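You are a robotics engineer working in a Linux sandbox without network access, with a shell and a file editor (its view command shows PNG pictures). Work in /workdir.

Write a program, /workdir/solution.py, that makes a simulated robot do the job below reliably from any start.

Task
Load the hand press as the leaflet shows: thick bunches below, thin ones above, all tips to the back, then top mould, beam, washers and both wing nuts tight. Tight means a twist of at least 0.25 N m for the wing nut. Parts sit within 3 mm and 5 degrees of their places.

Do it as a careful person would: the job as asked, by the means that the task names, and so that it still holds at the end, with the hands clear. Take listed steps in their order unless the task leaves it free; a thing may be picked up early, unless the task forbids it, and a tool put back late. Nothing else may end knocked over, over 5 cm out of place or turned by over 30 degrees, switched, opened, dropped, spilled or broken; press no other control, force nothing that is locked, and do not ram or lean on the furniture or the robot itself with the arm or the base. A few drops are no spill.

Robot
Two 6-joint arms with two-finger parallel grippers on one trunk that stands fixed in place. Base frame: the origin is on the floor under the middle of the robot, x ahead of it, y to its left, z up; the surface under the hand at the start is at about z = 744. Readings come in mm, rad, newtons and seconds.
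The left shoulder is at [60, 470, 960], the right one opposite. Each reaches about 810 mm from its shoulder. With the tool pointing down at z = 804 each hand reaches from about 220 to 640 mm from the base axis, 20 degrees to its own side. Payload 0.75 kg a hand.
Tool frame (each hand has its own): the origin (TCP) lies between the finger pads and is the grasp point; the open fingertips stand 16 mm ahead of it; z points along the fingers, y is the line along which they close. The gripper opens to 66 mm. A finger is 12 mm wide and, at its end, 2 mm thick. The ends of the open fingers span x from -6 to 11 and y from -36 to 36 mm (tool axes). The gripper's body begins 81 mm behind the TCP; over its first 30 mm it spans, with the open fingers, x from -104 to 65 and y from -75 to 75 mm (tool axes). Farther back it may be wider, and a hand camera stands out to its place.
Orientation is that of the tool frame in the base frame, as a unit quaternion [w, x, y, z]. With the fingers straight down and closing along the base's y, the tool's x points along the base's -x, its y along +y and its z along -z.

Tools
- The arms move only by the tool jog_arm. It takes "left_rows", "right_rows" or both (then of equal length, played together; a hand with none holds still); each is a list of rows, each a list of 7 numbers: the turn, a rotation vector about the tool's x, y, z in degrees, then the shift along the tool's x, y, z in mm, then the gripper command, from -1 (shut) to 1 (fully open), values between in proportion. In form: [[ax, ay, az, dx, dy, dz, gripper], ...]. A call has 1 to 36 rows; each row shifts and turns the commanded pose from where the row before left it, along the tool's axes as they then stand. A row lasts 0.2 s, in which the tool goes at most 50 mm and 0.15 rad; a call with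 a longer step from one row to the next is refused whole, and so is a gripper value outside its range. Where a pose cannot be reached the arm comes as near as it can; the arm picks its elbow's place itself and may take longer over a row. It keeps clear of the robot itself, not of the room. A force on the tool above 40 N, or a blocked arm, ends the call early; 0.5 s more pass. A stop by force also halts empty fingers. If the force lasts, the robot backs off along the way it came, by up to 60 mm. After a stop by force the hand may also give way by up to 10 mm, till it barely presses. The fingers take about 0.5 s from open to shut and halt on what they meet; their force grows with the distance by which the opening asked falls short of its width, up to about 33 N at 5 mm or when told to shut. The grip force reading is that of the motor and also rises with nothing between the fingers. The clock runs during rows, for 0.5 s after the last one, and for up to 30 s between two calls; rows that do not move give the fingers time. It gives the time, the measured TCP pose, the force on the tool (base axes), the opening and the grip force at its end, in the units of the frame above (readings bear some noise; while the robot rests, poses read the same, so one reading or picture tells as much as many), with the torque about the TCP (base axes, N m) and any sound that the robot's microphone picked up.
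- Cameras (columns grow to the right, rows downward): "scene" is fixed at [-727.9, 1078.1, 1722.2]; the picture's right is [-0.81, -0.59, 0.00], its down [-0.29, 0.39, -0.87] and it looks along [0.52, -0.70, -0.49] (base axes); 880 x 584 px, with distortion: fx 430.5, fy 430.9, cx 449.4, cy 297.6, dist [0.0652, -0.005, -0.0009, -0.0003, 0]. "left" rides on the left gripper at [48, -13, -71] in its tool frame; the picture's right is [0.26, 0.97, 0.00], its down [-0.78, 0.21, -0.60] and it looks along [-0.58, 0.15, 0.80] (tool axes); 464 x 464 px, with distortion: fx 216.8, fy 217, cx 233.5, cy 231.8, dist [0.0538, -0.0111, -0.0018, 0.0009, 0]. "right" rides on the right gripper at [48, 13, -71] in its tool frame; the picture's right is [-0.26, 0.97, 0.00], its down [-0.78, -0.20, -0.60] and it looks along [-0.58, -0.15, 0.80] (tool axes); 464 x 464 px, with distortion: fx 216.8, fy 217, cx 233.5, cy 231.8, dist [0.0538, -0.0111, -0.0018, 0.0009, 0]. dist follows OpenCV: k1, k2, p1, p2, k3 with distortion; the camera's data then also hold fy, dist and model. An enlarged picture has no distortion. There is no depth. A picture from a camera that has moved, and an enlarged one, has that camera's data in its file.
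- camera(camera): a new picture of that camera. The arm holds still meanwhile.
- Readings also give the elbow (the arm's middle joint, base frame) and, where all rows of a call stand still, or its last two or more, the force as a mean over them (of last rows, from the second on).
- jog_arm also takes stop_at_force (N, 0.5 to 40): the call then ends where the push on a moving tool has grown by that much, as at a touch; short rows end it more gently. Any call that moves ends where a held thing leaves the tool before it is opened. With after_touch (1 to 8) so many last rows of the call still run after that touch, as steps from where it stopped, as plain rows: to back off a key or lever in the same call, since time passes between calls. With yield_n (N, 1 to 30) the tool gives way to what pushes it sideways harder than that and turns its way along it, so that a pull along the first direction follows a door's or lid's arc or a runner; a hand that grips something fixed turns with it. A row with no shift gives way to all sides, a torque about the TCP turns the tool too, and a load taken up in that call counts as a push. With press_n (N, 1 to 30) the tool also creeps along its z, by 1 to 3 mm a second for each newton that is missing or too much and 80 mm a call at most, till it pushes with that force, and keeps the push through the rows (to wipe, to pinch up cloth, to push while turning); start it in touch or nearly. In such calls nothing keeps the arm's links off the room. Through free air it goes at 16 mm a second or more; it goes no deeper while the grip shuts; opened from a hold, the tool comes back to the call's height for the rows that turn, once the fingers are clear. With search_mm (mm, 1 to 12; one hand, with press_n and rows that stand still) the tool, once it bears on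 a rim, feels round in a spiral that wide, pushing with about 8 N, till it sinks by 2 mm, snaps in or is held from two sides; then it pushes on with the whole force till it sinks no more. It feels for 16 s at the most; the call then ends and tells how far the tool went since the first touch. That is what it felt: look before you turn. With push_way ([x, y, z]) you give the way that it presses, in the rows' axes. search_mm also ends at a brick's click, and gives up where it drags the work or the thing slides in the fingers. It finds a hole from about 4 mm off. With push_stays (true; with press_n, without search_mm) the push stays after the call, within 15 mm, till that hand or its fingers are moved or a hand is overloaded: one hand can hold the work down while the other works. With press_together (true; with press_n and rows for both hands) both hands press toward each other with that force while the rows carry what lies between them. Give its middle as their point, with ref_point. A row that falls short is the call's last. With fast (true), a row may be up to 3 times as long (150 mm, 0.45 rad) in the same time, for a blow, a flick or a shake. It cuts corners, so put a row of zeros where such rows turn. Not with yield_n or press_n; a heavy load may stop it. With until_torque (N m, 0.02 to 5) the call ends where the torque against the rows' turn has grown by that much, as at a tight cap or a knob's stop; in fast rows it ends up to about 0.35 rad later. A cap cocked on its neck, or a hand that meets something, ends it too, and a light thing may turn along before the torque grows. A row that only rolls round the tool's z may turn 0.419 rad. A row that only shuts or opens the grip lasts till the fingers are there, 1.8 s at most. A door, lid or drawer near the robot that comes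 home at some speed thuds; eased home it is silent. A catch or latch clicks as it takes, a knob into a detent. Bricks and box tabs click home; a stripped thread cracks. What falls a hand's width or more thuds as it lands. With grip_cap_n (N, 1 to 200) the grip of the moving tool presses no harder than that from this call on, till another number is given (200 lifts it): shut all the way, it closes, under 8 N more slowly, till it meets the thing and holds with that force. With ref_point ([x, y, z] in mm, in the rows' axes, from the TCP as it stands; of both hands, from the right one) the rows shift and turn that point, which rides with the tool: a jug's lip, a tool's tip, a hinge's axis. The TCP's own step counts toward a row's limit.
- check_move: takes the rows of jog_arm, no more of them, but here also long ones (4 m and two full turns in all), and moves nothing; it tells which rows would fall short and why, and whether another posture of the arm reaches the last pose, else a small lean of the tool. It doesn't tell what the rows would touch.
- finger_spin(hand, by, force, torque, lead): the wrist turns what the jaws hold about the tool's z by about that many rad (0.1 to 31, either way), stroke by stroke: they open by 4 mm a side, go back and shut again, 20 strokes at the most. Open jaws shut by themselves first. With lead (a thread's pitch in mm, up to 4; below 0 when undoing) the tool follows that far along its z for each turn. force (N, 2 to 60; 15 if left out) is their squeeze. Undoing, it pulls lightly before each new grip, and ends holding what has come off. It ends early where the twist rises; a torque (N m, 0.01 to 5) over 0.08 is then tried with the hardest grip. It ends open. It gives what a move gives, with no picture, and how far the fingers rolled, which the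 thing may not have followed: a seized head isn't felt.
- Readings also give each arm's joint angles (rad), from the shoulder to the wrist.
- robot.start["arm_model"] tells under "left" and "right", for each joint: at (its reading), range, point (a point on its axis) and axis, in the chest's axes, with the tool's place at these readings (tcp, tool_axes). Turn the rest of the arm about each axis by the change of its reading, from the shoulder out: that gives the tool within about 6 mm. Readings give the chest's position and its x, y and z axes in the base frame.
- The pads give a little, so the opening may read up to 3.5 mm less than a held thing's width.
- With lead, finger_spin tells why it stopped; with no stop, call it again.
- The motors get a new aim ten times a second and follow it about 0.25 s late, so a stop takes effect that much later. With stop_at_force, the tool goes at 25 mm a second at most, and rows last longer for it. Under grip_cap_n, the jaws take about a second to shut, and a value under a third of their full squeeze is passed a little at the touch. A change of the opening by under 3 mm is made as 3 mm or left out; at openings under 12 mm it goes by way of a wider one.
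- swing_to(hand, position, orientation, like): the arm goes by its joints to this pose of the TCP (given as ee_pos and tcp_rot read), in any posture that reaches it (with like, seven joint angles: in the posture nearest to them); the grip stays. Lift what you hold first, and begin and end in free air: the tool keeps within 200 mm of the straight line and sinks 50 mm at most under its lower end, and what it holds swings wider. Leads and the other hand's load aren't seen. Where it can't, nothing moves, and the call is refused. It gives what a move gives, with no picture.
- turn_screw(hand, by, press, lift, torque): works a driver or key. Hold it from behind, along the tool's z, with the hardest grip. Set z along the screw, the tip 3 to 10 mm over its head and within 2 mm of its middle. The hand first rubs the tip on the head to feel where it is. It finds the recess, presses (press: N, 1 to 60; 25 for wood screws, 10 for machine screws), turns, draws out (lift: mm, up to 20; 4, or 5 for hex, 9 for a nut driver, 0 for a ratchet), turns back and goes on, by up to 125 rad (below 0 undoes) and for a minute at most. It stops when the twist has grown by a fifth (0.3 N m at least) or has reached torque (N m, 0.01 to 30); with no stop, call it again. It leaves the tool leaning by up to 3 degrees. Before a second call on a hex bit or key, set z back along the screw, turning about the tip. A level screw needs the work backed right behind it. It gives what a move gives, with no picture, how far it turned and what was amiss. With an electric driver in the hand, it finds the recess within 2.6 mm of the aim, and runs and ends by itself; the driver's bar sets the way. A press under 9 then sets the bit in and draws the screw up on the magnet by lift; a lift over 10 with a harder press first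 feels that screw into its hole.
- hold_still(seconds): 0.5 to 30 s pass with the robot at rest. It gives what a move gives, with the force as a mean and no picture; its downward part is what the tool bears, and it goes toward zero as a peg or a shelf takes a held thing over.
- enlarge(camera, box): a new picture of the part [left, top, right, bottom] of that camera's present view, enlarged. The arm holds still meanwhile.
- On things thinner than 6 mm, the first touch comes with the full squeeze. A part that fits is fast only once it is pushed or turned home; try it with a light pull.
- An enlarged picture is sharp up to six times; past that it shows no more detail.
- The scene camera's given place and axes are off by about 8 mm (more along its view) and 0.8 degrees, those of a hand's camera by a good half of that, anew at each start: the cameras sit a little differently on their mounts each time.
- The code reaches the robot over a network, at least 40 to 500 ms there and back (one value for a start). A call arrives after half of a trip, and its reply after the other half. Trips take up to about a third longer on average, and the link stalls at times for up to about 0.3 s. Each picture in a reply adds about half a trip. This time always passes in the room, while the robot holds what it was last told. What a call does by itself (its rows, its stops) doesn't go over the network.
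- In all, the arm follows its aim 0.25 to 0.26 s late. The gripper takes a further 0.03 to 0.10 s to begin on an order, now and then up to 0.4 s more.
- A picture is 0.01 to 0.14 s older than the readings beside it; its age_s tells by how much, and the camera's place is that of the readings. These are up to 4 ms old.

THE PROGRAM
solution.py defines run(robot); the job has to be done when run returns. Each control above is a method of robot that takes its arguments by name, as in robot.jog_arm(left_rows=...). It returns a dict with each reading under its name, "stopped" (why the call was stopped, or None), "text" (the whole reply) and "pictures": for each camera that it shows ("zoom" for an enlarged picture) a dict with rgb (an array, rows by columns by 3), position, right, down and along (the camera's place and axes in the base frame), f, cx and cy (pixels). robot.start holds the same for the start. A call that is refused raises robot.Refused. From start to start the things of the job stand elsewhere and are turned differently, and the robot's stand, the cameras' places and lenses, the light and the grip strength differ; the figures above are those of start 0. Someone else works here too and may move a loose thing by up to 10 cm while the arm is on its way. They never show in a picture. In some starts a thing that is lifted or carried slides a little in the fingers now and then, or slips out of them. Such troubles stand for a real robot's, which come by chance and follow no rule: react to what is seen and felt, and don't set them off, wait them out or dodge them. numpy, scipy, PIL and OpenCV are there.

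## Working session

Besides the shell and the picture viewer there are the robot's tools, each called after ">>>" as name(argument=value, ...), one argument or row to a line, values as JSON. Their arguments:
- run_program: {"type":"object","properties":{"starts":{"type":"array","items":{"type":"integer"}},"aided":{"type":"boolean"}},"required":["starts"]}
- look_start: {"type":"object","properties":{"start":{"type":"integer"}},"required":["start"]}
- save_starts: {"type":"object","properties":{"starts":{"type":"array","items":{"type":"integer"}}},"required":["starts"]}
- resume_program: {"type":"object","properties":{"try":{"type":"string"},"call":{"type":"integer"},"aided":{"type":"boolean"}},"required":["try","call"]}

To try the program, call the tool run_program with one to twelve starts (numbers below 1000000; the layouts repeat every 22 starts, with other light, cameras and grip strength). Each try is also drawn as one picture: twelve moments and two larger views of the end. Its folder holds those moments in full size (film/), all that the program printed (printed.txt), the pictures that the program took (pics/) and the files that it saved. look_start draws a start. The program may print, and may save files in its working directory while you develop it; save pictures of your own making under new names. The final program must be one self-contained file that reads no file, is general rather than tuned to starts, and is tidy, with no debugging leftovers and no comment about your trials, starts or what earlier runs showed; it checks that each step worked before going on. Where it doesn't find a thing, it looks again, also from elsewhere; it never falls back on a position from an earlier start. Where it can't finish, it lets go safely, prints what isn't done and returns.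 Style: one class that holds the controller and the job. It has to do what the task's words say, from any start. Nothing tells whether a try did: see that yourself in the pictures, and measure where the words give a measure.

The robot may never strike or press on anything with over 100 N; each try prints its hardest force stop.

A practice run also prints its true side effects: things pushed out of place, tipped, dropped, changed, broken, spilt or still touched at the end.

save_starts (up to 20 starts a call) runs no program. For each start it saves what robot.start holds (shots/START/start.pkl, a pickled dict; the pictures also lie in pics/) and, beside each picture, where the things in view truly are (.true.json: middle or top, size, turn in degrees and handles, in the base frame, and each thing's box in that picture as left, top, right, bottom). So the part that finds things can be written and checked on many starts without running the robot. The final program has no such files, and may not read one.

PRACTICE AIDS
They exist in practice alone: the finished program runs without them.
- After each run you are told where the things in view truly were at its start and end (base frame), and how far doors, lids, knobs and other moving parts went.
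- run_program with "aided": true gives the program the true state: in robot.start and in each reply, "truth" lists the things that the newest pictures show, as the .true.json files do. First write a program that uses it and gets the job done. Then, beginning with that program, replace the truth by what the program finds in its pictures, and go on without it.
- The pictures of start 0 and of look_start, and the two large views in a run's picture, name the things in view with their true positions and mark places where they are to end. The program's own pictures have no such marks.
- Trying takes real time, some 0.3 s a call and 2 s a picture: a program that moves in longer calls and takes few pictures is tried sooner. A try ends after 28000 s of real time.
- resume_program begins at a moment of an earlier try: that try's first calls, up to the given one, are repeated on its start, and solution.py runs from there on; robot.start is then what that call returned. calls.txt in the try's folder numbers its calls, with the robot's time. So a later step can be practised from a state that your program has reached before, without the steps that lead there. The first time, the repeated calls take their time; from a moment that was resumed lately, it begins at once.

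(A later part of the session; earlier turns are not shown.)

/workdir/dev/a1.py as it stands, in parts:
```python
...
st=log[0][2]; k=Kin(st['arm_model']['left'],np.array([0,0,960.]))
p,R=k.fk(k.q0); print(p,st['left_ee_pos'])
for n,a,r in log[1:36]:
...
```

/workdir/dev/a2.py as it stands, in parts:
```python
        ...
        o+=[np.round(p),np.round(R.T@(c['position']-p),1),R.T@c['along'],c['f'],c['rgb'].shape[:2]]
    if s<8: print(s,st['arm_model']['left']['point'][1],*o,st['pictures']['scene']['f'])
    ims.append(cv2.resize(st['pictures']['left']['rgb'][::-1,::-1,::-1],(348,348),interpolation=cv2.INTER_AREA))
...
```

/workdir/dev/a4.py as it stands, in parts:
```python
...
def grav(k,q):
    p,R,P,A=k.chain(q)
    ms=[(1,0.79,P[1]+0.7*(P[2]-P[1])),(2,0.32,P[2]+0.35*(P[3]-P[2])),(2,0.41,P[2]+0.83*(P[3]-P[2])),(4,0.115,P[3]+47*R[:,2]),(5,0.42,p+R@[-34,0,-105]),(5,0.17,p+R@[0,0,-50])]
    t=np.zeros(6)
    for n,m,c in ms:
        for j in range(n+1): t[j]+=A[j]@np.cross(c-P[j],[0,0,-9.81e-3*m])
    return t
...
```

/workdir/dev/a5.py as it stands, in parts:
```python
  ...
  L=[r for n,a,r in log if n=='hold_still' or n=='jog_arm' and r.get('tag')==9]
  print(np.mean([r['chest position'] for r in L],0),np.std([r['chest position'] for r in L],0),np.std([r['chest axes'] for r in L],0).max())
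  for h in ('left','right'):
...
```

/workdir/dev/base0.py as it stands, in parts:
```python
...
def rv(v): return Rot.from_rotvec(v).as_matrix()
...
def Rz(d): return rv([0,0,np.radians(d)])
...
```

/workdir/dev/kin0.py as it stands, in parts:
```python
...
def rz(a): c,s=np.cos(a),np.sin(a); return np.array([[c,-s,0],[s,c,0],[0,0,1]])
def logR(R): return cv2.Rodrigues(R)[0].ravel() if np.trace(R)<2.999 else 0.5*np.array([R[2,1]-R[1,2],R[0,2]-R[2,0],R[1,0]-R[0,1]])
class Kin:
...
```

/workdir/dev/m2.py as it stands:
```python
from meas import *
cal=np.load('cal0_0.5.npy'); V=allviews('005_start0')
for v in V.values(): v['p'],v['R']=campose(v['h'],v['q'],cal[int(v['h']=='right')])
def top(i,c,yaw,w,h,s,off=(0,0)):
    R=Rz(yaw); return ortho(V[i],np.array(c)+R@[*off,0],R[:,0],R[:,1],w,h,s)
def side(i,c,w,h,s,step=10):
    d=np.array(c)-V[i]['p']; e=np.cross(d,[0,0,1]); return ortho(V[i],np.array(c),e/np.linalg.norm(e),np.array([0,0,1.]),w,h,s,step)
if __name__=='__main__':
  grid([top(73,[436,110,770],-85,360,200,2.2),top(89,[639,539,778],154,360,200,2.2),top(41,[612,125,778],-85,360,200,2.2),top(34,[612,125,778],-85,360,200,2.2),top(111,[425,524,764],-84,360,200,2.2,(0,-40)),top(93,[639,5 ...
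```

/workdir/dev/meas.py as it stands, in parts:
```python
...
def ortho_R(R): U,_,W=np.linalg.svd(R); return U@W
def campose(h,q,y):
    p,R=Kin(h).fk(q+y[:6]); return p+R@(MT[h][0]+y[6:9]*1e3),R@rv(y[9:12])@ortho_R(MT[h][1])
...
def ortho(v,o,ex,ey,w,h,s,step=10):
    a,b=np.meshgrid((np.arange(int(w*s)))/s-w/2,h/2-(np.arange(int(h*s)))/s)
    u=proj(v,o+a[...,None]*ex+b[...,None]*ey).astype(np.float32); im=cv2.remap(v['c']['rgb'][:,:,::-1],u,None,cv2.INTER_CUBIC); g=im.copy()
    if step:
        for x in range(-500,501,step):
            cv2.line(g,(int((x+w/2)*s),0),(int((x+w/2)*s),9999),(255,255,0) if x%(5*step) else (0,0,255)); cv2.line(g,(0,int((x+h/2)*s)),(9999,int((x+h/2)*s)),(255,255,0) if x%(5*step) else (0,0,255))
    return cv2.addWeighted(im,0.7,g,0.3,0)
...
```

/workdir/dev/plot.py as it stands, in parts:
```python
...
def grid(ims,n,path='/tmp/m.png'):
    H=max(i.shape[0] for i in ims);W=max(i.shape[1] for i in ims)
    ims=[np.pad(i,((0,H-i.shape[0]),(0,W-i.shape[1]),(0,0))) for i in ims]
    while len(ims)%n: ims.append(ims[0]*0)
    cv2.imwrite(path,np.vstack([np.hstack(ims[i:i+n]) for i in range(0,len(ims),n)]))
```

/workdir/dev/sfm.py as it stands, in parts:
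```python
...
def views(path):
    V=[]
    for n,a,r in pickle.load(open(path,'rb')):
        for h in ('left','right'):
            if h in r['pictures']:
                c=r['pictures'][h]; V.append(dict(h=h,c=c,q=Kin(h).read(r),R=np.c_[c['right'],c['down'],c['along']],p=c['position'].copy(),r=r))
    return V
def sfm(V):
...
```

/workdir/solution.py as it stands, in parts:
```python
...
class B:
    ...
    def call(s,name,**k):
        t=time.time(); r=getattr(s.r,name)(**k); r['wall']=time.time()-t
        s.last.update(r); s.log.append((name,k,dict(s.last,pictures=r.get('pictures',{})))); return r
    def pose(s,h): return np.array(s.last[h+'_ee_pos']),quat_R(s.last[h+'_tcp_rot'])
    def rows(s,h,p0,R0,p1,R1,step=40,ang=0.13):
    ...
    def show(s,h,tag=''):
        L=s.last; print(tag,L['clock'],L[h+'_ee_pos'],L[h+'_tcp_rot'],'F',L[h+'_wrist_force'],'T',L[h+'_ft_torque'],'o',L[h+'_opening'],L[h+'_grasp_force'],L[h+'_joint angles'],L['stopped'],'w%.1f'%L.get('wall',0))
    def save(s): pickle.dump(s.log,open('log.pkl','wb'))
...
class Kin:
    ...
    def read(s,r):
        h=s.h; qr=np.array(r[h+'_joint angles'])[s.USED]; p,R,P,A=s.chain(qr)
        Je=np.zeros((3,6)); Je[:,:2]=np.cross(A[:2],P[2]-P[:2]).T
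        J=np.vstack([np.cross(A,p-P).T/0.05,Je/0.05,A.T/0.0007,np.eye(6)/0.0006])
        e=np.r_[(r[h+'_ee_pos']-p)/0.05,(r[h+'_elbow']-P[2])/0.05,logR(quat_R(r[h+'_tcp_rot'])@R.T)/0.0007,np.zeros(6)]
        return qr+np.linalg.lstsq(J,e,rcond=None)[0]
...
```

View /tmp/m.png

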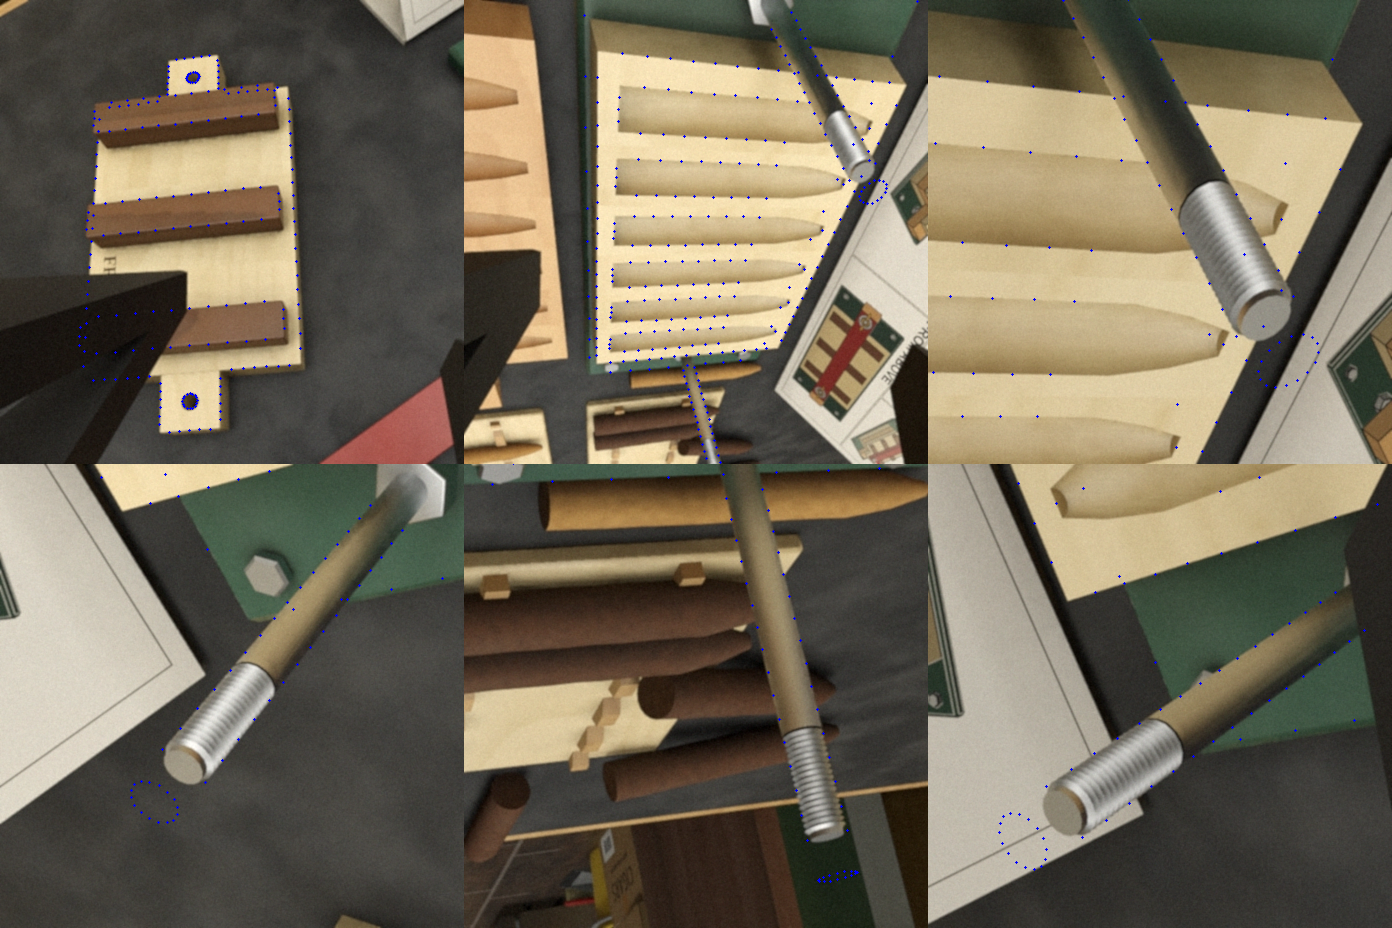

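```bash
cd /workdir/dev; cat > m4.py <<'E'
import m2
from m2 import *
V.update(pickle.load(open('V5.pkl','rb')))
def ray(i,u):
    v=V[i];c=v['c']; K=np.array([[c['f'],0,c['cx']],[0,c.get('fy',c['f']),c['cy']],[0,0,1]])
    x=cv2.undistortPointsIter(np.array([[u]],float)+0.5,K,c.get('dist'),None,None,(3,30,1e-9))[0,0]; d=v['R']@[*x,1]; return v['p'],d/np.linalg.norm(d)
def tri(*obs):
    A=0;b=0;L=[ray(*o) for o in obs]
    for p,d in L: P=np.eye(3)-np.outer(d,d); A=A+P; b=b+P@p
    X=np.linalg.solve(A,b); print(X,[round(float(np.linalg.norm(np.cross(X-p,d))),2) for p,d in L]); return X
def th(i,x,y): return i,((x%200)*2.32,(y%200)*2.32)
if __name__=='__main__':
  rod=tri((35,(1266-928,316)),(42,(185,765-464)),(56,(1064-928,813-464)))
  nut=tri(th(136,105,1140),th(142,745,1114),th(148,1337,1042),th(154,35,1278))
  w=tri(th(135,1644,894),th(141,453,1133),th(147,1099,1143),th(153,1723,1053),th(159,466,1258))
  ims=[side(i,rod-[0,0,15],40,50,8,5) for i in(28,42)]+[side(i,nut,70,50,6,5) for i in (136,142,148,149)]+[ortho(V[i],nut,np.eye(3)[0],np.eye(3)[1],70,70,6,5) for i in(136,142)]
  grid(ims,4)
E
python3 m4.py
```

```text
[597.07 265.56 873.39] [0.2, 0.26, 0.1]
[304.14 498.15 755.99] [0.04, 0.68, 0.54, 0.35]
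[354.24 416.2  761.09] [0.61, 0.21, 0.3, 0.83, 0.19]
```

View /tmp/m.png

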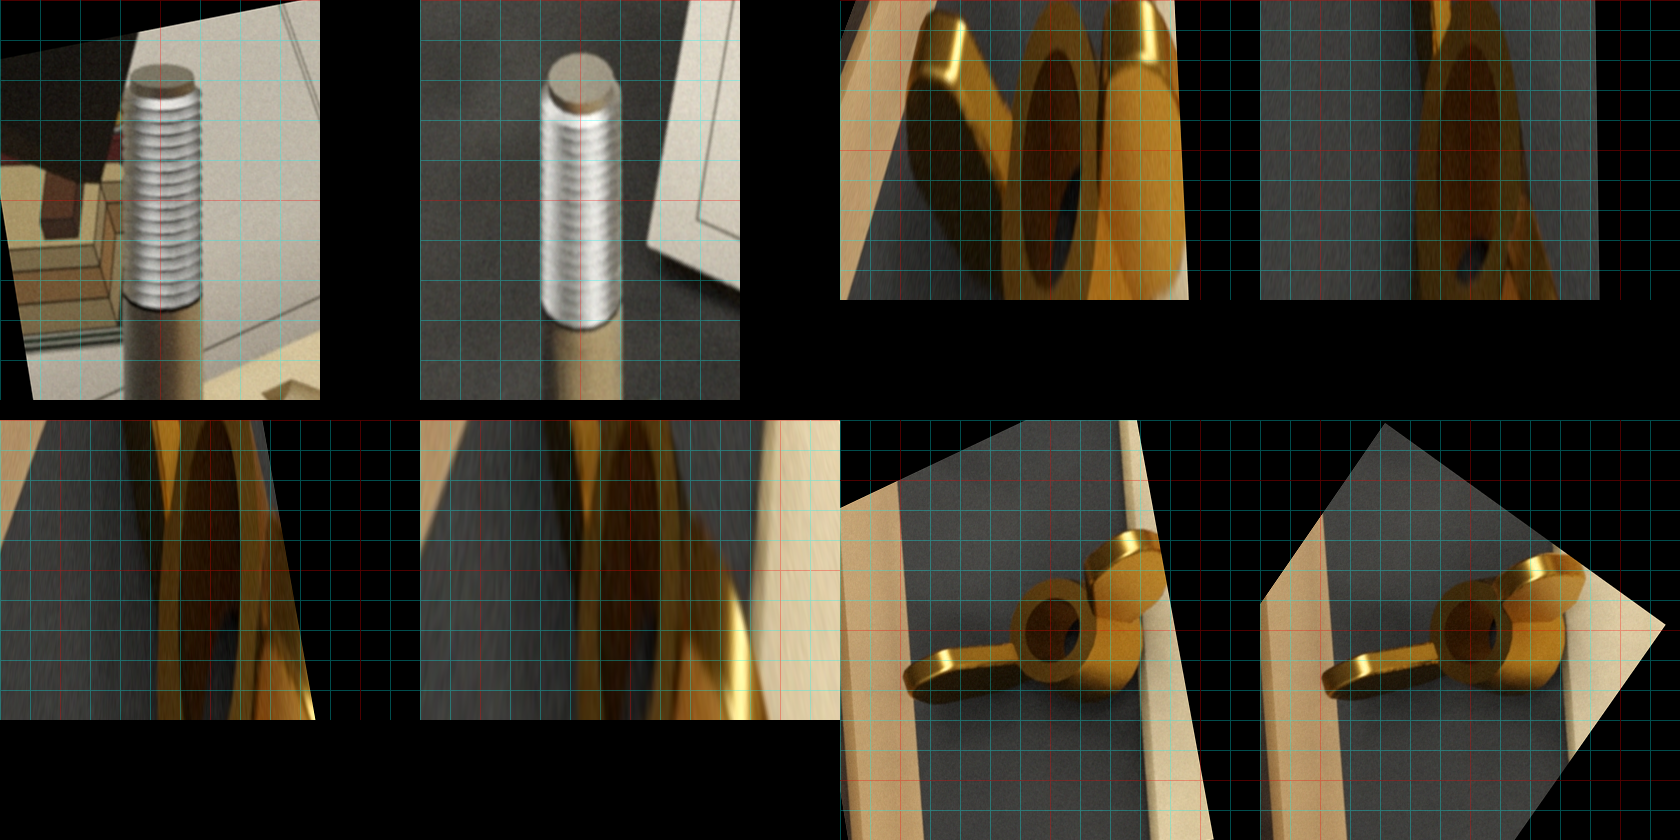

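```bash
cd /workdir/dev; cat > m5.py <<'E'
from m4 import *
ims=[]
for i,v in V.items():
    if i<22:
        print(i,v['h'],v['r'][v['h']+'_opening'],v['r'][v['h']+'_grasp_force'],end='; ')
        if i in (3,9,15,18):
            im=(255*(v['c']['rgb'][:,:,::-1]/255.)**0.5).astype(np.uint8); ims.append(cv2.resize(im[150:],None,fx=1.6,fy=1.6,interpolation=cv2.INTER_CUBIC))
grid(ims,2)
r=pickle.load(open('sfm_004_start0.pkl','rb')); good=np.bincount(r['pi'],r['en']<0.6)>=4; X=(r['X'][good]-[606,130,744])@Rz(-85.7)
X=X[(abs(X[:,0])<260)&(X[:,1]>85)&(X[:,1]<330)&(X[:,2]>10)]; print(len(X),np.percentile(X,[1,50,99],axis=0),np.polyfit(X[:,2],X[:,1],1))
E
python3 m5.py
```

```text
2 left 66.0 0.1; 3 right 66.0 0.0; 5 left 50.2 0.0; 6 right 50.2 0.1; 8 left 33.0 0.1; 9 right 33.0 0.0; 11 left 20.1 0.0; 12 right 20.1 0.0; 14 left 9.9 0.1; 15 right 9.9 0.0; 17 left 0.0 25.3; 18 right 0.0 25.4; 20 left 65.7 0.2; 21 right 66.0 0.1; 177 [[-166.33  130.57   15.17]
 [  91.74  178.44  107.06]
 [ 219.38  266.35  252.07]] [  0.58 119.49]
```

View /tmp/m.png

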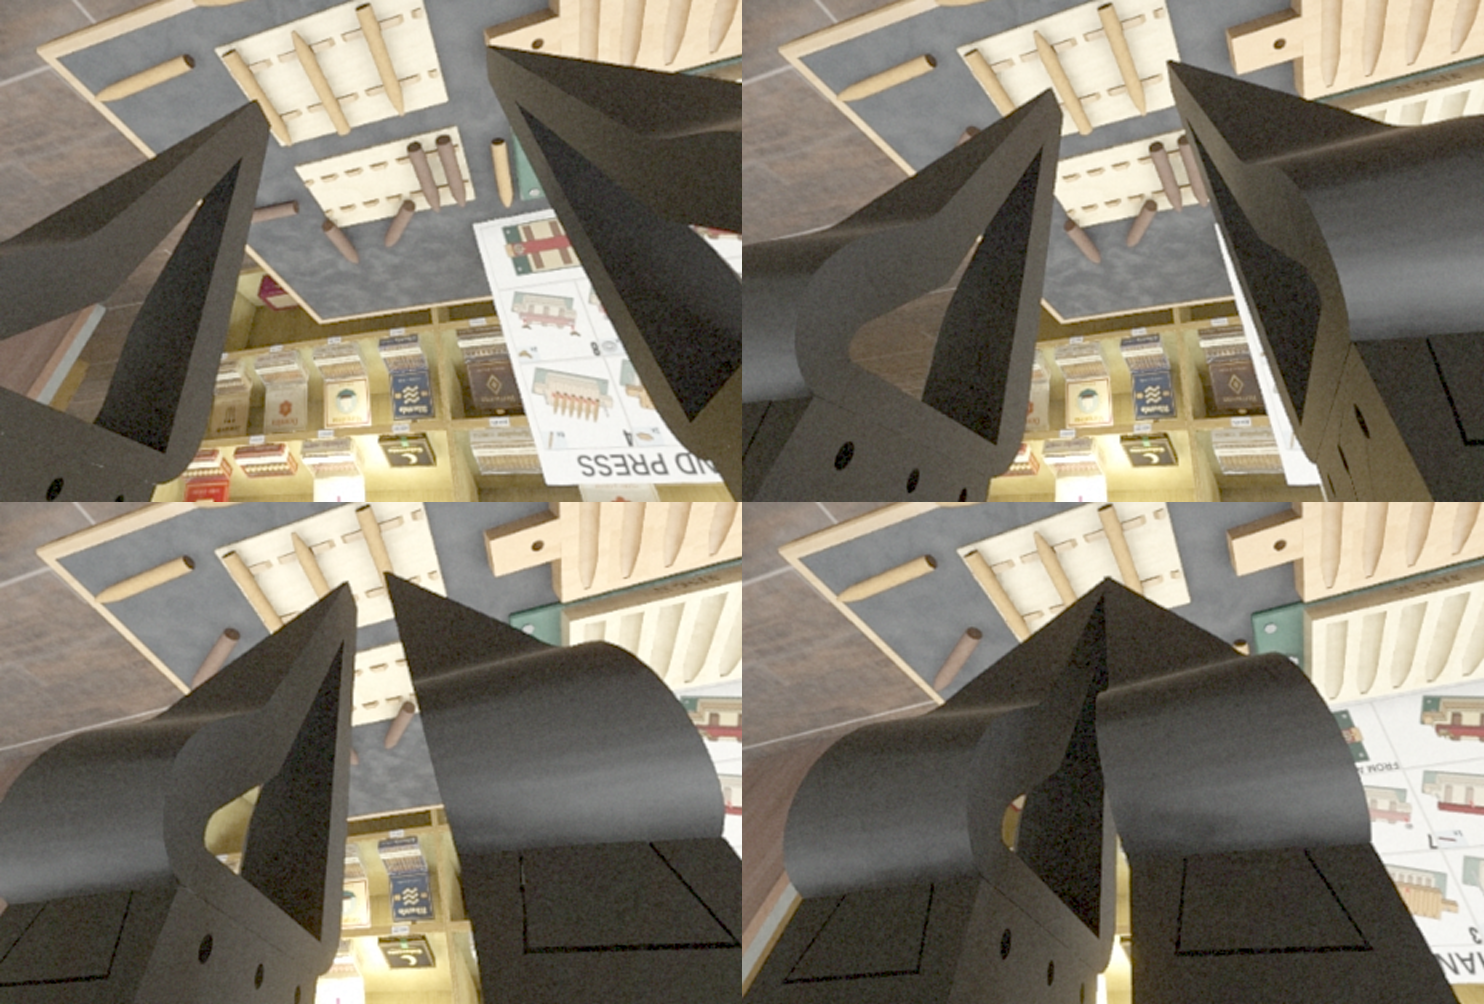

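```bash
cd /workdir/dev; cat > m5.py <<'E'
from m4 import *
for i in list(V):
    v=V[i]
    if i<22:
        h=v['h']; y=cal[int(h=='right')]
        for s in (1,-1): V[i,s]=dict(v,p=MT[h][0]+y[6:9]*1e3-[0,s*v['r'][h+'_opening']/2,0],R=rv(y[9:12])@ortho_R(MT[h][1]))
def m(i,s,x,y): return (i,s),((x%742+.5)/1.6-.5,(y%502+.5)/1.6+149.5)
V0={k:dict(v) for k,v in V.items()}
def setroll(h,a):
    for k,v in V0.items():
        if isinstance(k,tuple) and v['h']==h:
            o=np.array([0,k[1]*v['r'][h+'_opening']/2,0]); V[k]['p']=rz(a)@(v['p']+o)-o; V[k]['R']=rz(a)@v['R']
for a in (-0.016,):
    setroll('right',a); print(a)
    tri(m(3,-1,251,98),m(9,-1,1046,88),m(15,-1,345,581))
    tri(m(3,-1,270,130),m(9,-1,1062,118),m(15,-1,356,608))
    tri(m(3,-1,241,157),m(9,-1,1041,147),m(15,-1,344,640))
    tri(m(3,-1,166,451),m(9,-1,997,442),m(15,-1,321,942))
    tri(m(3,-1,54,488),m(9,-1,845,456),m(15,-1,206,940))
    tri(m(9,-1,848,356),m(15,-1,205,843))
    tri(m(3,1,488,45),m(9,1,1171,60),m(15,1,386,572))
    tri(m(3,1,489,76),m(9,1,1171,90))
    tri(m(3,1,516,102),m(9,1,1189,115))
    tri(m(3,1,690,421),m(9,1,1299,428))
    tri(m(15,1,517,851),m(18,1,1185,856))
setroll('left',-0.014)
grid([(255*(ortho(V[i,s],np.array([0,0,-20.]),np.eye(3)[0],np.eye(3)[2],80,90,5,5)/255.)**0.55).astype(np.uint8) for i in (2,3) for s in (1,-1)],4)
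E
python3 m5.py
```

```text
-0.016
[ 9.81 -0.41 14.13] [0.48, 0.34, 0.34]
[-1.28 -0.13 14.88] [0.63, 0.29, 0.91]
[ 2.43 -1.72 -2.77] [0.38, 0.32, 0.26]
[-17.17  -7.44 -54.85] [0.05, 0.17, 0.23]
[ -8.24 -22.52 -57.56] [4.02, 3.71, 1.73]
[ 18.63  -7.12 -55.02] [0.05, 0.05]
[ 7.36  1.26 17.98] [0.22, 0.43, 0.24]
[-0.1   0.09 14.71] [0.07, 0.07]
[-0.5   2.99  1.29] [0.17, 0.17]
[-16.28   6.7  -55.35] [0.1, 0.1]
[ 24.33  12.38 -60.61] [0.04, 0.04]
```

View /tmp/m.png

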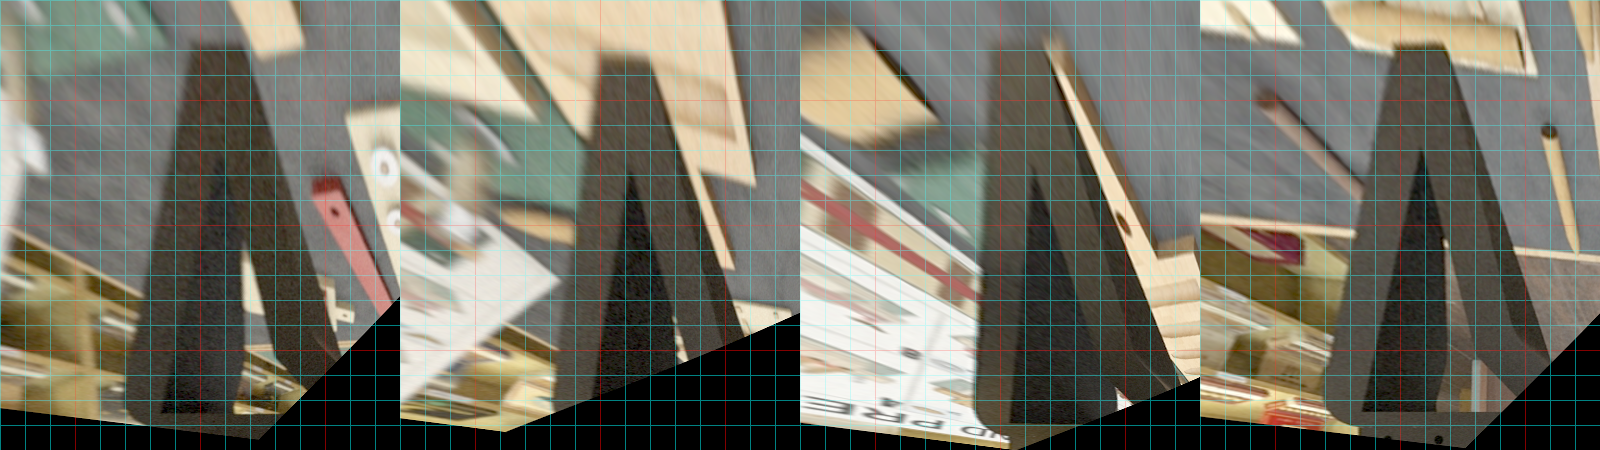

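```bash
cd /workdir/dev; cat > a7.py <<'E'
from meas import *
from a4 import grav
SF.OFF=0.5
for run in ['004_start6','004_start0']:
    V=views(f'../runs/{run}/log.pkl'); r=sfm(V); M=len(V)
    for v in V: v['g']=grav(Kin(v['h']),v['q'])-[0,6,3.5,0,0,0]
    W=np.linalg.inv(np.linalg.inv(r['S'])*0.4**2+np.diag(np.tile([0.15]*3+[0.0005]*3,M))**2); L=np.linalg.cholesky((W+W.T)/2).T
    for mode in (0,1,2,3):
        def res(x):
            out=[]
            for i,v in enumerate(V):
                y=x[7:].reshape(2,-1)[int(v['h']=='right')]; sh=Kin(v['h']).sh
                pc,Rc=campose(v['h'],v['q']+(mode>2)*y[17:23]*v['g'],y)
                Rb=rv([*y[15:17]*(mode>1),0]); pc=Rb@(pc-sh)+sh+y[12:15]*1e3*(mode>0); Rc=Rb@Rc
                pc=rv(x[:3])@(pc-[400,0,1000])*(1+x[6])+[400,0,1000]+x[3:6]*1e3; Rc=rv(x[:3])@Rc
                out+=[pc-r['p'][i],logR(r['R'][i].T@Rc)]
            return np.r_[L@np.ravel(out),x[:7],x[7:]*20]
        s=least_squares(res,np.zeros(7+46),loss='soft_l1',ftol=1e-4); print('>',mode,run,round(s.cost,1)); 
        for y in s.x[7:].reshape(2,-1): print('>',(y*1e3).round(1)[:[12,15,17,23][mode]])
E
python3 a7.py | grep '^>'
```

```text
> 0 004_start6 178.0
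> [-15.8  -0.1   2.2  42.5  -0.1 -17.7   3.3  -0.5   5.9   0.1   6.8  17.7]
> [-25.7   1.7  -2.6  75.2  11.   40.4  -0.7  -1.1  -2.1  -3.1   9.6  40.4]
> 1 004_start6 149.6
> [-16.7   0.7   1.3  42.9  -0.8 -17.4   3.4  -0.5   6.2   0.4   6.7  17.4  -2.    2.9   0.1]
> [-18.9   1.3  -2.6  75.4  10.5  40.8  -0.7  -1.   -1.9  -3.3   9.8  40.9   2.   -2.9  -0.1]
> 2 004_start6 115.8
> [-16.5   6.8   0.5  42.5  -1.  -17.5   3.4  -0.4   6.2   0.5   6.5  17.5  -2.2   3.3   0.   -3.1  -3.4]
> [-18.9   1.3  -2.6  74.9  10.3  40.6  -0.8  -1.   -1.7  -3.3  10.   40.7   2.2  -3.3  -0.    3.2   3.3]
> 3 004_start6 110.6
> [-16.6   6.    2.   42.6  -1.5 -17.5   3.3  -0.4   6.5   0.7   6.6  17.5  -2.2   2.9   0.2  -3.2  -3.8  -0.    0.2  -1.5   2.    3.    1.4]
> [-19.    0.8  -2.1  75.   10.4  40.6  -0.7  -1.   -1.9  -3.2  10.   40.7   2.2  -2.9  -0.2   3.1   3.7   0.    0.1  -0.4  -0.1  -1.8   9.3]
> 0 004_start0 202.1
> [  9.1   5.5  -5.7 -63.7  27.6 -14.4  -2.7   5.    2.6   2.6   0.7  14.2]
> [ 23.4   4.5  -6.4 -37.  -25.2  15.4   4.1   1.7   0.1   8.7  -2.2  15.3]
> 1 004_start0 178.4
> [ 12.3   5.3  -4.6 -64.   27.7 -14.8  -2.7   5.1   2.7   2.5   0.7  14.6   2.8  -2.8   0.4]
> [ 15.3   4.3  -6.4 -37.  -24.5  15.    4.2   1.7  -0.3   8.9  -2.5  15.   -2.9   2.8  -0.4]
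> 2 004_start0 128.8
> [ 12.4   3.1  -4.3 -62.8  27.3 -14.8  -2.8   5.1   2.8   2.4   1.   14.6   2.8  -2.9  -0.1   4.   -1.2]
> [ 15.3   1.3  -6.6 -36.  -23.6  15.1   4.3   1.7  -0.4   9.1  -2.7  15.1  -2.8   2.9   0.1  -4.    1.1]
> 3 004_start0 125.5
> [ 12.6   4.6  -5.2 -62.9  27.7 -14.7  -2.9   5.    2.9   2.3   1.1  14.5   2.5  -2.8   0.2   3.7  -1.5   0.   -0.2   1.    1.8  -2.7  -6. ]
> [ 15.3   0.9  -6.2 -35.9 -23.6  15.1   4.3   1.7  -0.5   9.   -2.7  15.1  -2.5   2.8  -0.2  -3.9   1.5   0.    0.1  -0.6  -0.1  -0.2   4.9]
```

```bash
mkdir -p /workdir/dev/parts; cd /workdir/dev
cat > parts/00_head.py <<'E'
"""Loads a cigar hand press with two camera-guided arms.

Lengths are in mm and angles in rad. A pose is a 4 x 4 matrix in the base frame.
"""
from types import SimpleNamespace as Record

import cv2
import numpy as np
from scipy.linalg import block_diag
from scipy.sparse import coo_matrix
from scipy.sparse.csgraph import connected_components
from scipy.spatial.transform import Rotation

HANDS = ("left", "right")
SIDE = {"left": 1, "right": -1}
OTHER = {"left": "right", "right": "left"}
X, Y, Z = np.eye(3)
DOWN = np.diag([-1.0, 1.0, -1.0])

# The arm: link lengths, and each joint's usual lead over its reading and its friction band.
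JOINTS = [0, 1, 3, 4, 5, 6]
UPPER_ARM = np.array([59.55, 0.0, 300.0])
FOREARM = 300.0
WRIST = 199.744
LEAD = np.array([0.006, -0.007, 0.0, -0.014, -0.001, 0.008])
SLACK = np.array([0.003, 0.013, 0.007, 0.005, 0.005, 0.005])
OPEN = 66.0

# What is calibrated for each arm, with its likely size: joint offsets (6), the camera's shift
# and turn on its mount (6), and the shift and tilt of the arm's base (5).
ARM_SPREAD = np.array([0.02, 0.01, 0.01, 0.06, 0.03, 0.05] + [4.0] * 3 + [0.008] * 3
                      + [4.0] * 3 + [0.005] * 2)
VIEW_SPREAD = np.array([0.3] * 3 + [0.001] * 3)

E
cat > parts/05_util.py <<'E'

def rot_x(a):
    c, s = np.cos(a), np.sin(a)
    return np.array([[1, 0, 0], [0, c, -s], [0, s, c]])


def rot_y(a):
    c, s = np.cos(a), np.sin(a)
    return np.array([[c, 0, s], [0, 1, 0], [-s, 0, c]])


def rot_z(a):
    c, s = np.cos(a), np.sin(a)
    return np.array([[c, -s, 0], [s, c, 0], [0, 0, 1]])


def rot(vector):
    """The rotation matrix of a rotation vector."""
    return cv2.Rodrigues(np.array(vector, float))[0]


def rotvec(matrix):
    return Rotation.from_matrix(matrix[:3, :3]).as_rotvec()


def frame(position=(0, 0, 0), rotation=np.eye(3)):
    pose = np.eye(4)
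    pose[:3, :3] = rotation
    pose[:3, 3] = position
    return pose


def inverse(pose):
    return frame(-pose[:3, 3] @ pose[:3, :3], pose[:3, :3].T)


def apply(pose, points):
    return np.asarray(points, float) @ pose[:3, :3].T + pose[:3, 3]


def moved(pose, shift=(0, 0, 0), turn=(0, 0, 0)):
    """The pose shifted, and turned about its own origin, both in base axes."""
    return frame(pose[:3, 3] + shift, rot(turn) @ pose[:3, :3])


def gap(start, goal):
    """The shift and the turn that `moved` needs to get from one pose to another."""
    return np.r_[goal[:3, 3] - start[:3, 3], rotvec(goal[:3, :3] @ start[:3, :3].T)]


def blend(start, goal, share):
    step = gap(start, goal) * share
    return moved(start, step[:3], step[3:])


def norm(vectors):
    return np.linalg.norm(vectors, axis=-1)


def unit(vectors):
    vectors = np.asarray(vectors, float)
    return vectors / (norm(vectors)[..., None] + 1e-12)


def skew(vectors):
    """The cross-product matrix of each vector."""
    return np.cross(np.eye(3), np.asarray(vectors)[..., None, :])


def wrap(angle, period=2 * np.pi):
    return (angle + period / 2) % period - period / 2


def heading(vector):
    return np.arctan2(vector[1], vector[0])

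E
cat > parts/10_arm.py <<'E'

class PressLoader:
    """The controller for both arms and the job of loading the press."""

    def __init__(self, robot):
        self.robot = robot
        self.reading = dict(robot.start)
        self.arms = {}
        for hand in HANDS:
            model = robot.start["arm_model"][hand]
            shoulder = np.round(np.add(model["point"][1], robot.start["chest position"]))
            arm = Record(shoulder=shoulder, limits=np.array(model["range"])[JOINTS],
                         error=np.zeros(len(ARM_SPREAD)), lead=LEAD.copy(), slack=SLACK.copy(),
                         grip=OPEN, held=None)
            self.arms[hand] = arm
            arm.q = self.read_joints(hand)
            arm.aim = arm.q.copy()
            camera = self.stated_pose(robot.start["pictures"][hand])
            arm.mount = inverse(self.chain(hand, arm.q)[0]) @ camera
        self.things = {}

    # ------------------------------------------------------------------ kinematics

    def chain(self, hand, q):
        """The tool's pose as the motors see it, and a point and the axis of each joint."""
        sign, shoulder = -SIDE[hand], self.arms[hand].shoulder
        waist = rot_z(sign * q[0])
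        elbow = shoulder + waist @ rot_y(q[1]) @ UPPER_ARM
        forearm = waist @ rot_y(q[1] + q[2]) @ rot_z(sign * q[3])
        wrist = elbow + FOREARM * forearm[:, 2]
        tool = forearm @ rot_y(q[4]) @ rot_z(sign * q[5])
        points = np.array([shoulder, shoulder, elbow, wrist, wrist, wrist])
        axes = np.array([sign * Z, waist[:, 1], waist[:, 1], sign * forearm[:, 2], forearm[:, 1],
                         sign * tool[:, 2]])
        return frame(wrist + WRIST * tool[:, 2], tool), points, axes

    def base_error(self, hand, error):
        shoulder, tilt = self.arms[hand].shoulder, rot([error[15], error[16], 0])
        return frame(shoulder + error[12:15] - tilt @ shoulder, tilt)

    def tool_at(self, hand, q, error=None):
        """Where the tool truly is at these joint readings."""
        error = self.arms[hand].error if error is None else error
        return self.base_error(hand, error) @ self.chain(hand, q + error[:6])[0]

    def tool(self, hand):
        return self.tool_at(hand, self.arms[hand].q)

    def mount(self, hand, error=None):
        """The hand camera's true pose in the tool's frame."""
        error = self.arms[hand].error if error is None else error
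        return moved(self.arms[hand].mount, error[6:9], error[9:12])

    def solve(self, hand, pose, near=None):
        """The joint readings that truly put the tool at a pose, or None if it is out of reach."""
        arm, sign = self.arms[hand], -SIDE[hand]
        pose = inverse(self.base_error(hand, arm.error)) @ pose
        wrist = pose[:3, 3] - WRIST * pose[:3, 2] - arm.shoulder
        upper, crank = np.hypot(UPPER_ARM[0], UPPER_ARM[2]), np.arctan2(UPPER_ARM[0], UPPER_ARM[2])
        cosine = (wrist @ wrist - upper ** 2 - FOREARM ** 2) / (2 * upper * FOREARM)
        if abs(cosine) > 0.997:
            return None
        bend, waist = np.arccos(cosine), heading(wrist)
        lean = (np.arctan2(np.hypot(wrist[0], wrist[1]), wrist[2])
                - np.arctan2(FOREARM * np.sin(bend), upper + FOREARM * cosine))
        m = (rot_z(waist) @ rot_y(lean + bend)).T @ pose[:3, :3]
        options = []
        for flip in (1, -1):
            q = np.array([sign * waist, lean - crank, bend + crank,
                          sign * np.arctan2(flip * m[1, 2], flip * m[0, 2]),
                          flip * np.arccos(min(1.0, m[2, 2])),
                          sign * np.arctan2(flip * m[2, 1], -flip * m[2, 0])]) - arm.error[:6]
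            if np.all(q > arm.limits[:, 0] + 0.05) and np.all(q < arm.limits[:, 1] - 0.05):
                options.append(q)
            if near is None:
                return options[0] if options else None
        return min(options, key=lambda q: np.abs(q - near).sum(), default=None)

    def read_joints(self, hand):
        """The joint angles, sharpened by the finer readings of the tool's and the elbow's places."""
        q = np.array(self.reading[hand + "_joint angles"])[JOINTS]
        pose, points, axes = self.chain(hand, q)
        turn = Rotation.from_quat(np.roll(self.reading[hand + "_tcp_rot"], -1)).as_matrix()
        elbow = np.cross(axes, points[2] - points).T * [1, 1, 0, 0, 0, 0]
        slopes = np.vstack([np.cross(axes, pose[:3, 3] - points).T, axes.T, elbow, np.eye(6)])
        misses = np.r_[gap(pose, frame(self.reading[hand + "_ee_pos"], turn)),
                       self.reading[hand + "_elbow"] - points[2], np.zeros(6)]
        noise = np.repeat([0.05, 0.0007, 0.05, 0.0006, 0.0006], 3)
        return q + np.linalg.lstsq(slopes / noise[:, None], misses / noise, rcond=None)[0]

    # ------------------------------------------------------------------ motion

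    def call(self, name, **arguments):
        reply = getattr(self.robot, name)(**arguments)
        if "left_ee_pos" in reply:
            self.reading = reply
            for hand in HANDS:
                self.arms[hand].q = self.read_joints(hand)
        return reply

    def opening(self, hand):
        return self.reading[hand + "_opening"]

    def rows(self, hand, aims):
        """The jog rows that take a hand's commanded pose through these joint angles."""
        arm = self.arms[hand]
        poses = [self.chain(hand, q)[0] for q in [arm.aim, *aims]]
        steps = [inverse(a) @ b for a, b in zip(poses, poses[1:])]
        return [np.round([*np.degrees(rotvec(step)), *step[:3, 3], 2 * arm.grip / OPEN - 1], 6).tolist()
                for step in steps]

    def drive(self, aims, **options):
        """Plays joint aims, a row each, on one or both hands. False if the robot stopped early."""
        count = len(next(iter(aims.values())))
        for first in range(0, count, 36):
            part = {hand: path[first:first + 36] for hand, path in aims.items()}
            rows = {hand + "_rows": self.rows(hand, path) for hand, path in part.items()}
            stopped = self.call("jog_arm", **rows, **options)["stopped"]
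            for hand, path in part.items():
                self.arms[hand].aim = self.arms[hand].q.copy() if stopped else np.array(path[-1])
            if stopped:
                return False
        return True

    def follow(self, paths, free=True, rest=0, **options):
        """Follows joint paths, aiming past each joint's friction.

        In free air, what is missed at the end corrects the lead for later moves.
        """
        aims, ways = {}, {}
        for hand, path in paths.items():
            arm = self.arms[hand]
            ways[hand] = self.friction_ways(arm.q, path)
            aimed = np.array(path) + arm.lead + arm.slack * ways[hand]
            aims[hand] = [*aimed] + [aimed[-1]] * rest
        if not self.drive(aims, **options):
            return False
        for hand, path in paths.items():
            if free:
                arm = self.arms[hand]
                arm.lead += 0.6 * np.abs(ways[hand][-1]) * np.clip(path[-1] - arm.q, -0.04, 0.04)
        return True

    @staticmethod
    def friction_ways(start, path, width=0.0015):
        """For each step and joint, the side (-1 to 1) from which the joint is being dragged."""
        way, ways = np.zeros(6), []
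        for step in np.diff([start, *path], axis=0):
            way = np.clip(way + step / width, -1, 1)
            ways.append(way)
        return np.array(ways)

    def joint_line(self, hand, start, goal, count=None):
        """A straight path in joint space, in steps that fit into jog rows."""
        return list(np.linspace(start, goal, (count or self.row_count(hand, start, goal)) + 1)[1:])

    def row_count(self, hand, start, goal):
        poses = [self.chain(hand, q)[0] for q in np.linspace(start, goal, 7)]
        steps = np.array([gap(a, b) for a, b in zip(poses, poses[1:])])
        return int(6 * max(norm(steps[:, :3]).max() / 26, norm(steps[:, 3:]).max() / 0.1)) + 1

E
cat > parts/20_view.py <<'E'
    # ------------------------------------------------------------------ pictures

    @staticmethod
    def stated_pose(picture):
        axes = np.column_stack([picture["right"], picture["down"], picture["along"]])
        return frame(picture["position"], Rotation.from_matrix(axes).as_matrix())

    def make_view(self, hand, picture):
        """A picture together with the joint readings and the true camera pose that go with it."""
        arm = self.arms[hand]
        pose, points, axes = self.chain(hand, arm.q)
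        slopes = np.vstack([np.cross(axes, pose[:3, 3] - points).T, 200 * axes.T])
        drift = gap(pose, self.stated_pose(picture) @ inverse(arm.mount)) * np.repeat([1, 200], 3)
        q = arm.q + np.linalg.solve(slopes.T @ slopes + 900 * np.eye(6), slopes.T @ drift)
        return Record(hand=hand, q=q, rgb=np.ascontiguousarray(picture["rgb"], np.uint8),
                      focal=np.array([picture["f"], picture.get("fy", picture["f"])]),
                      centre=np.array([picture["cx"], picture["cy"]]) - 0.5,
                      dist=np.array(picture.get("dist", np.zeros(5)), float),
                      opening=self.opening(hand), pose=self.tool_at(hand, q) @ self.mount(hand))

    def look(self, hand):
        return self.make_view(hand, self.call("camera", camera=hand)["pictures"][hand])

E
cat > dbg.py <<'E'


import pickle, time, traceback, base64, zlib
np.set_printoptions(precision=2, suppress=True, linewidth=200)
class Dbg(PressLoader):
    def __init__(s, robot, state=None):
        s.ncall = 0; s.log = []; s.vlog = []; s.txt = open('log.txt', 'w'); s.marks = {}
        if state is None: super().__init__(robot)
        else:
            s.__dict__.update(pickle.loads(zlib.decompress(base64.b64decode(state)))); s.robot = robot
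    def call(s, name, **k):
        t = time.time(); r = super().call(name, **k); s.ncall += 1
        s.log.append(dict(n=s.ncall, name=name, k={a: b for a, b in k.items() if 'rows' not in a}, wall=time.time() - t, r={a: b for a, b in r.items() if a not in ('pictures', 'text')}, q={h: s.arms[h].q.copy() for h in HANDS}))
        if r.get('stopped'): s.say('STOPPED', r['stopped'])
        if 'truth' in r: s.truth = r['truth']
        return r
    def make_view(s, hand, picture):
        v = super().make_view(hand, picture); v.n = s.ncall
        d = dict(v.__dict__); d['rgb'] = cv2.imencode('.jpg', v.rgb, [cv2.IMWRITE_JPEG_QUALITY, 96, cv2.IMWRITE_JPEG_SAMPLING_FACTOR, cv2.IMWRITE_JPEG_SAMPLING_FACTOR_444])[1]; s.vlog.append(d); return v
    def say(s, *a): print('[%d %.0fs]' % (s.ncall, s.reading['clock']), *a, file=s.txt, flush=True)
    def mark(s, name):
        s.marks[name] = pickle.dumps({k: v for k, v in s.__dict__.items() if k not in ('robot', 'log', 'vlog', 'txt', 'marks')}); s.say('MARK', name)
    def finish(s, **extra):
        pickle.dump(dict(log=s.log, views=s.vlog, marks=s.marks, start=s.robot.start, **extra), open('log.pkl', 'wb'))
E
cat > build.py <<'E'
import sys,glob,pickle,zlib,base64
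def source(): return ''.join(open(f).read() for f in sorted(glob.glob('/workdir/dev/parts/*.py')))
if __name__=='__main__':
    s=source()
    if len(sys.argv)>1:
        s+=open('/workdir/dev/dbg.py').read()+'\nSTATE=None\n'
        if len(sys.argv)>2:
            m=pickle.load(open(f'/workdir/runs/{sys.argv[2]}/log.pkl','rb'))['marks'][sys.argv[3]]
            s+='STATE=%r\n'%base64.b64encode(zlib.compress(m)); print('resume at call',pickle.loads(m)['ncall'])
        s+=open(sys.argv[1]).read()
    compile(s,'solution.py','exec'); open('/workdir/solution.py','w').write(s)
E
cat > t1.py <<'E'
SURVEY=[(430,170,1000,-25,40,165),(400,200,985,-30,15,95),(330,330,1000,-20,0,20),(380,470,985,0,15,-70),(480,520,1000,0,36,-165),(620,450,975,-10,55,-150),(470,330,975,-70,65,-160),(330,380,990,40,50,-120),(300,400,1000,-20,30,165),(540,330,1000,-10,50,160)]
def run(robot):
    d=Dbg(robot); tr=[]
    for h in HANDS: d.make_view(h,robot.start['pictures'][h])
    def go(goal,**k):
        n=max(d.row_count(h,d.arms[h].q,goal[h]) for h in goal)
        d.follow({h:d.joint_line(h,d.arms[h].q,goal[h],n) for h in goal},**k)
        for h in goal: tr.append((h,d.ncall,n,goal[h],d.arms[h].aim.copy(),d.arms[h].q.copy()))
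    for i,(x,y,z,az,pitch,roll) in enumerate(SURVEY):
        goal={}
        for h in HANDS:
            s=SIDE[h]; a,p,r=np.radians([az*s,pitch,roll*s])
            goal[h]=d.solve(h,frame([x,y*s,z],rot_z(a)@rot_y(-p)@DOWN@rot_z(r))); d.arms[h].grip=[66,24,66,44][i%4] if i<4 else 66
        if robot.start.get('dry'): print(goal['left']); continue
        go(goal,rest=2)
        for h in HANDS: d.look(h)
    if robot.start.get('dry'): return
    rng=np.random.default_rng(0)
    for i in range(10):
        goal={h:d.solve(h,frame(np.array([740,520*SIDE[h],900])+rng.uniform(-12,12,3)*[1,1,2],rot_y(-0.6)@DOWN@rot_z(1))) for h in HANDS}
        for j in range(5): go(goal,rest=i%2)
    d.finish(tr=tr)
E
python3 build.py t1.py; python3 - <<'E'
import pickle,sys,types
sys.path.insert(0,'/workdir'); import solution
solution.run(types.SimpleNamespace(start=dict(pickle.load(open('/workdir/shots/0/start.pkl','rb')),dry=1)))
E
```

```text
[ 0.77  0.04  1.88 -0.39  0.58 -2.29]
[ 0.69  0.11  1.71 -0.05  1.06 -1.47]
[ 0.48 -0.16  1.95 -0.    1.35 -0.22]
[-0.   -0.26  2.12 -0.    1.01  1.22]
[-0.16 -0.11  2.04  0.17  0.6   2.61]
[-0.02  0.26  1.81  0.94  0.2   1.57]
[-0.09  0.18  2.05  1.36  1.11  0.67]
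[ 0.89 -0.26  2.34 -0.93  1.26 -2.2 ]
None
[ 0.33  0.06  1.95 -0.43  0.29 -2.27]
```

```bash
cd /workdir/dev; sed -i 's/(300,400,1000,-20,30,165)/(330,400,1000,-20,30,135)/' t1.py; python3 build.py t1.py; python3 - <<'E' | tail -2
import pickle,sys,types
sys.path.insert(0,'/workdir'); import solution
solution.run(types.SimpleNamespace(start=dict(pickle.load(open('/workdir/shots/0/start.pkl','rb')),dry=1)))
E
df -h /workdir | tail -1
```

```text
[ 0.2  -0.57  2.38  0.1   0.81 -2.56]
[ 0.33  0.06  1.95 -0.43  0.29 -2.27]
/dev/vda        252G  1.8G   80G   3% /
```

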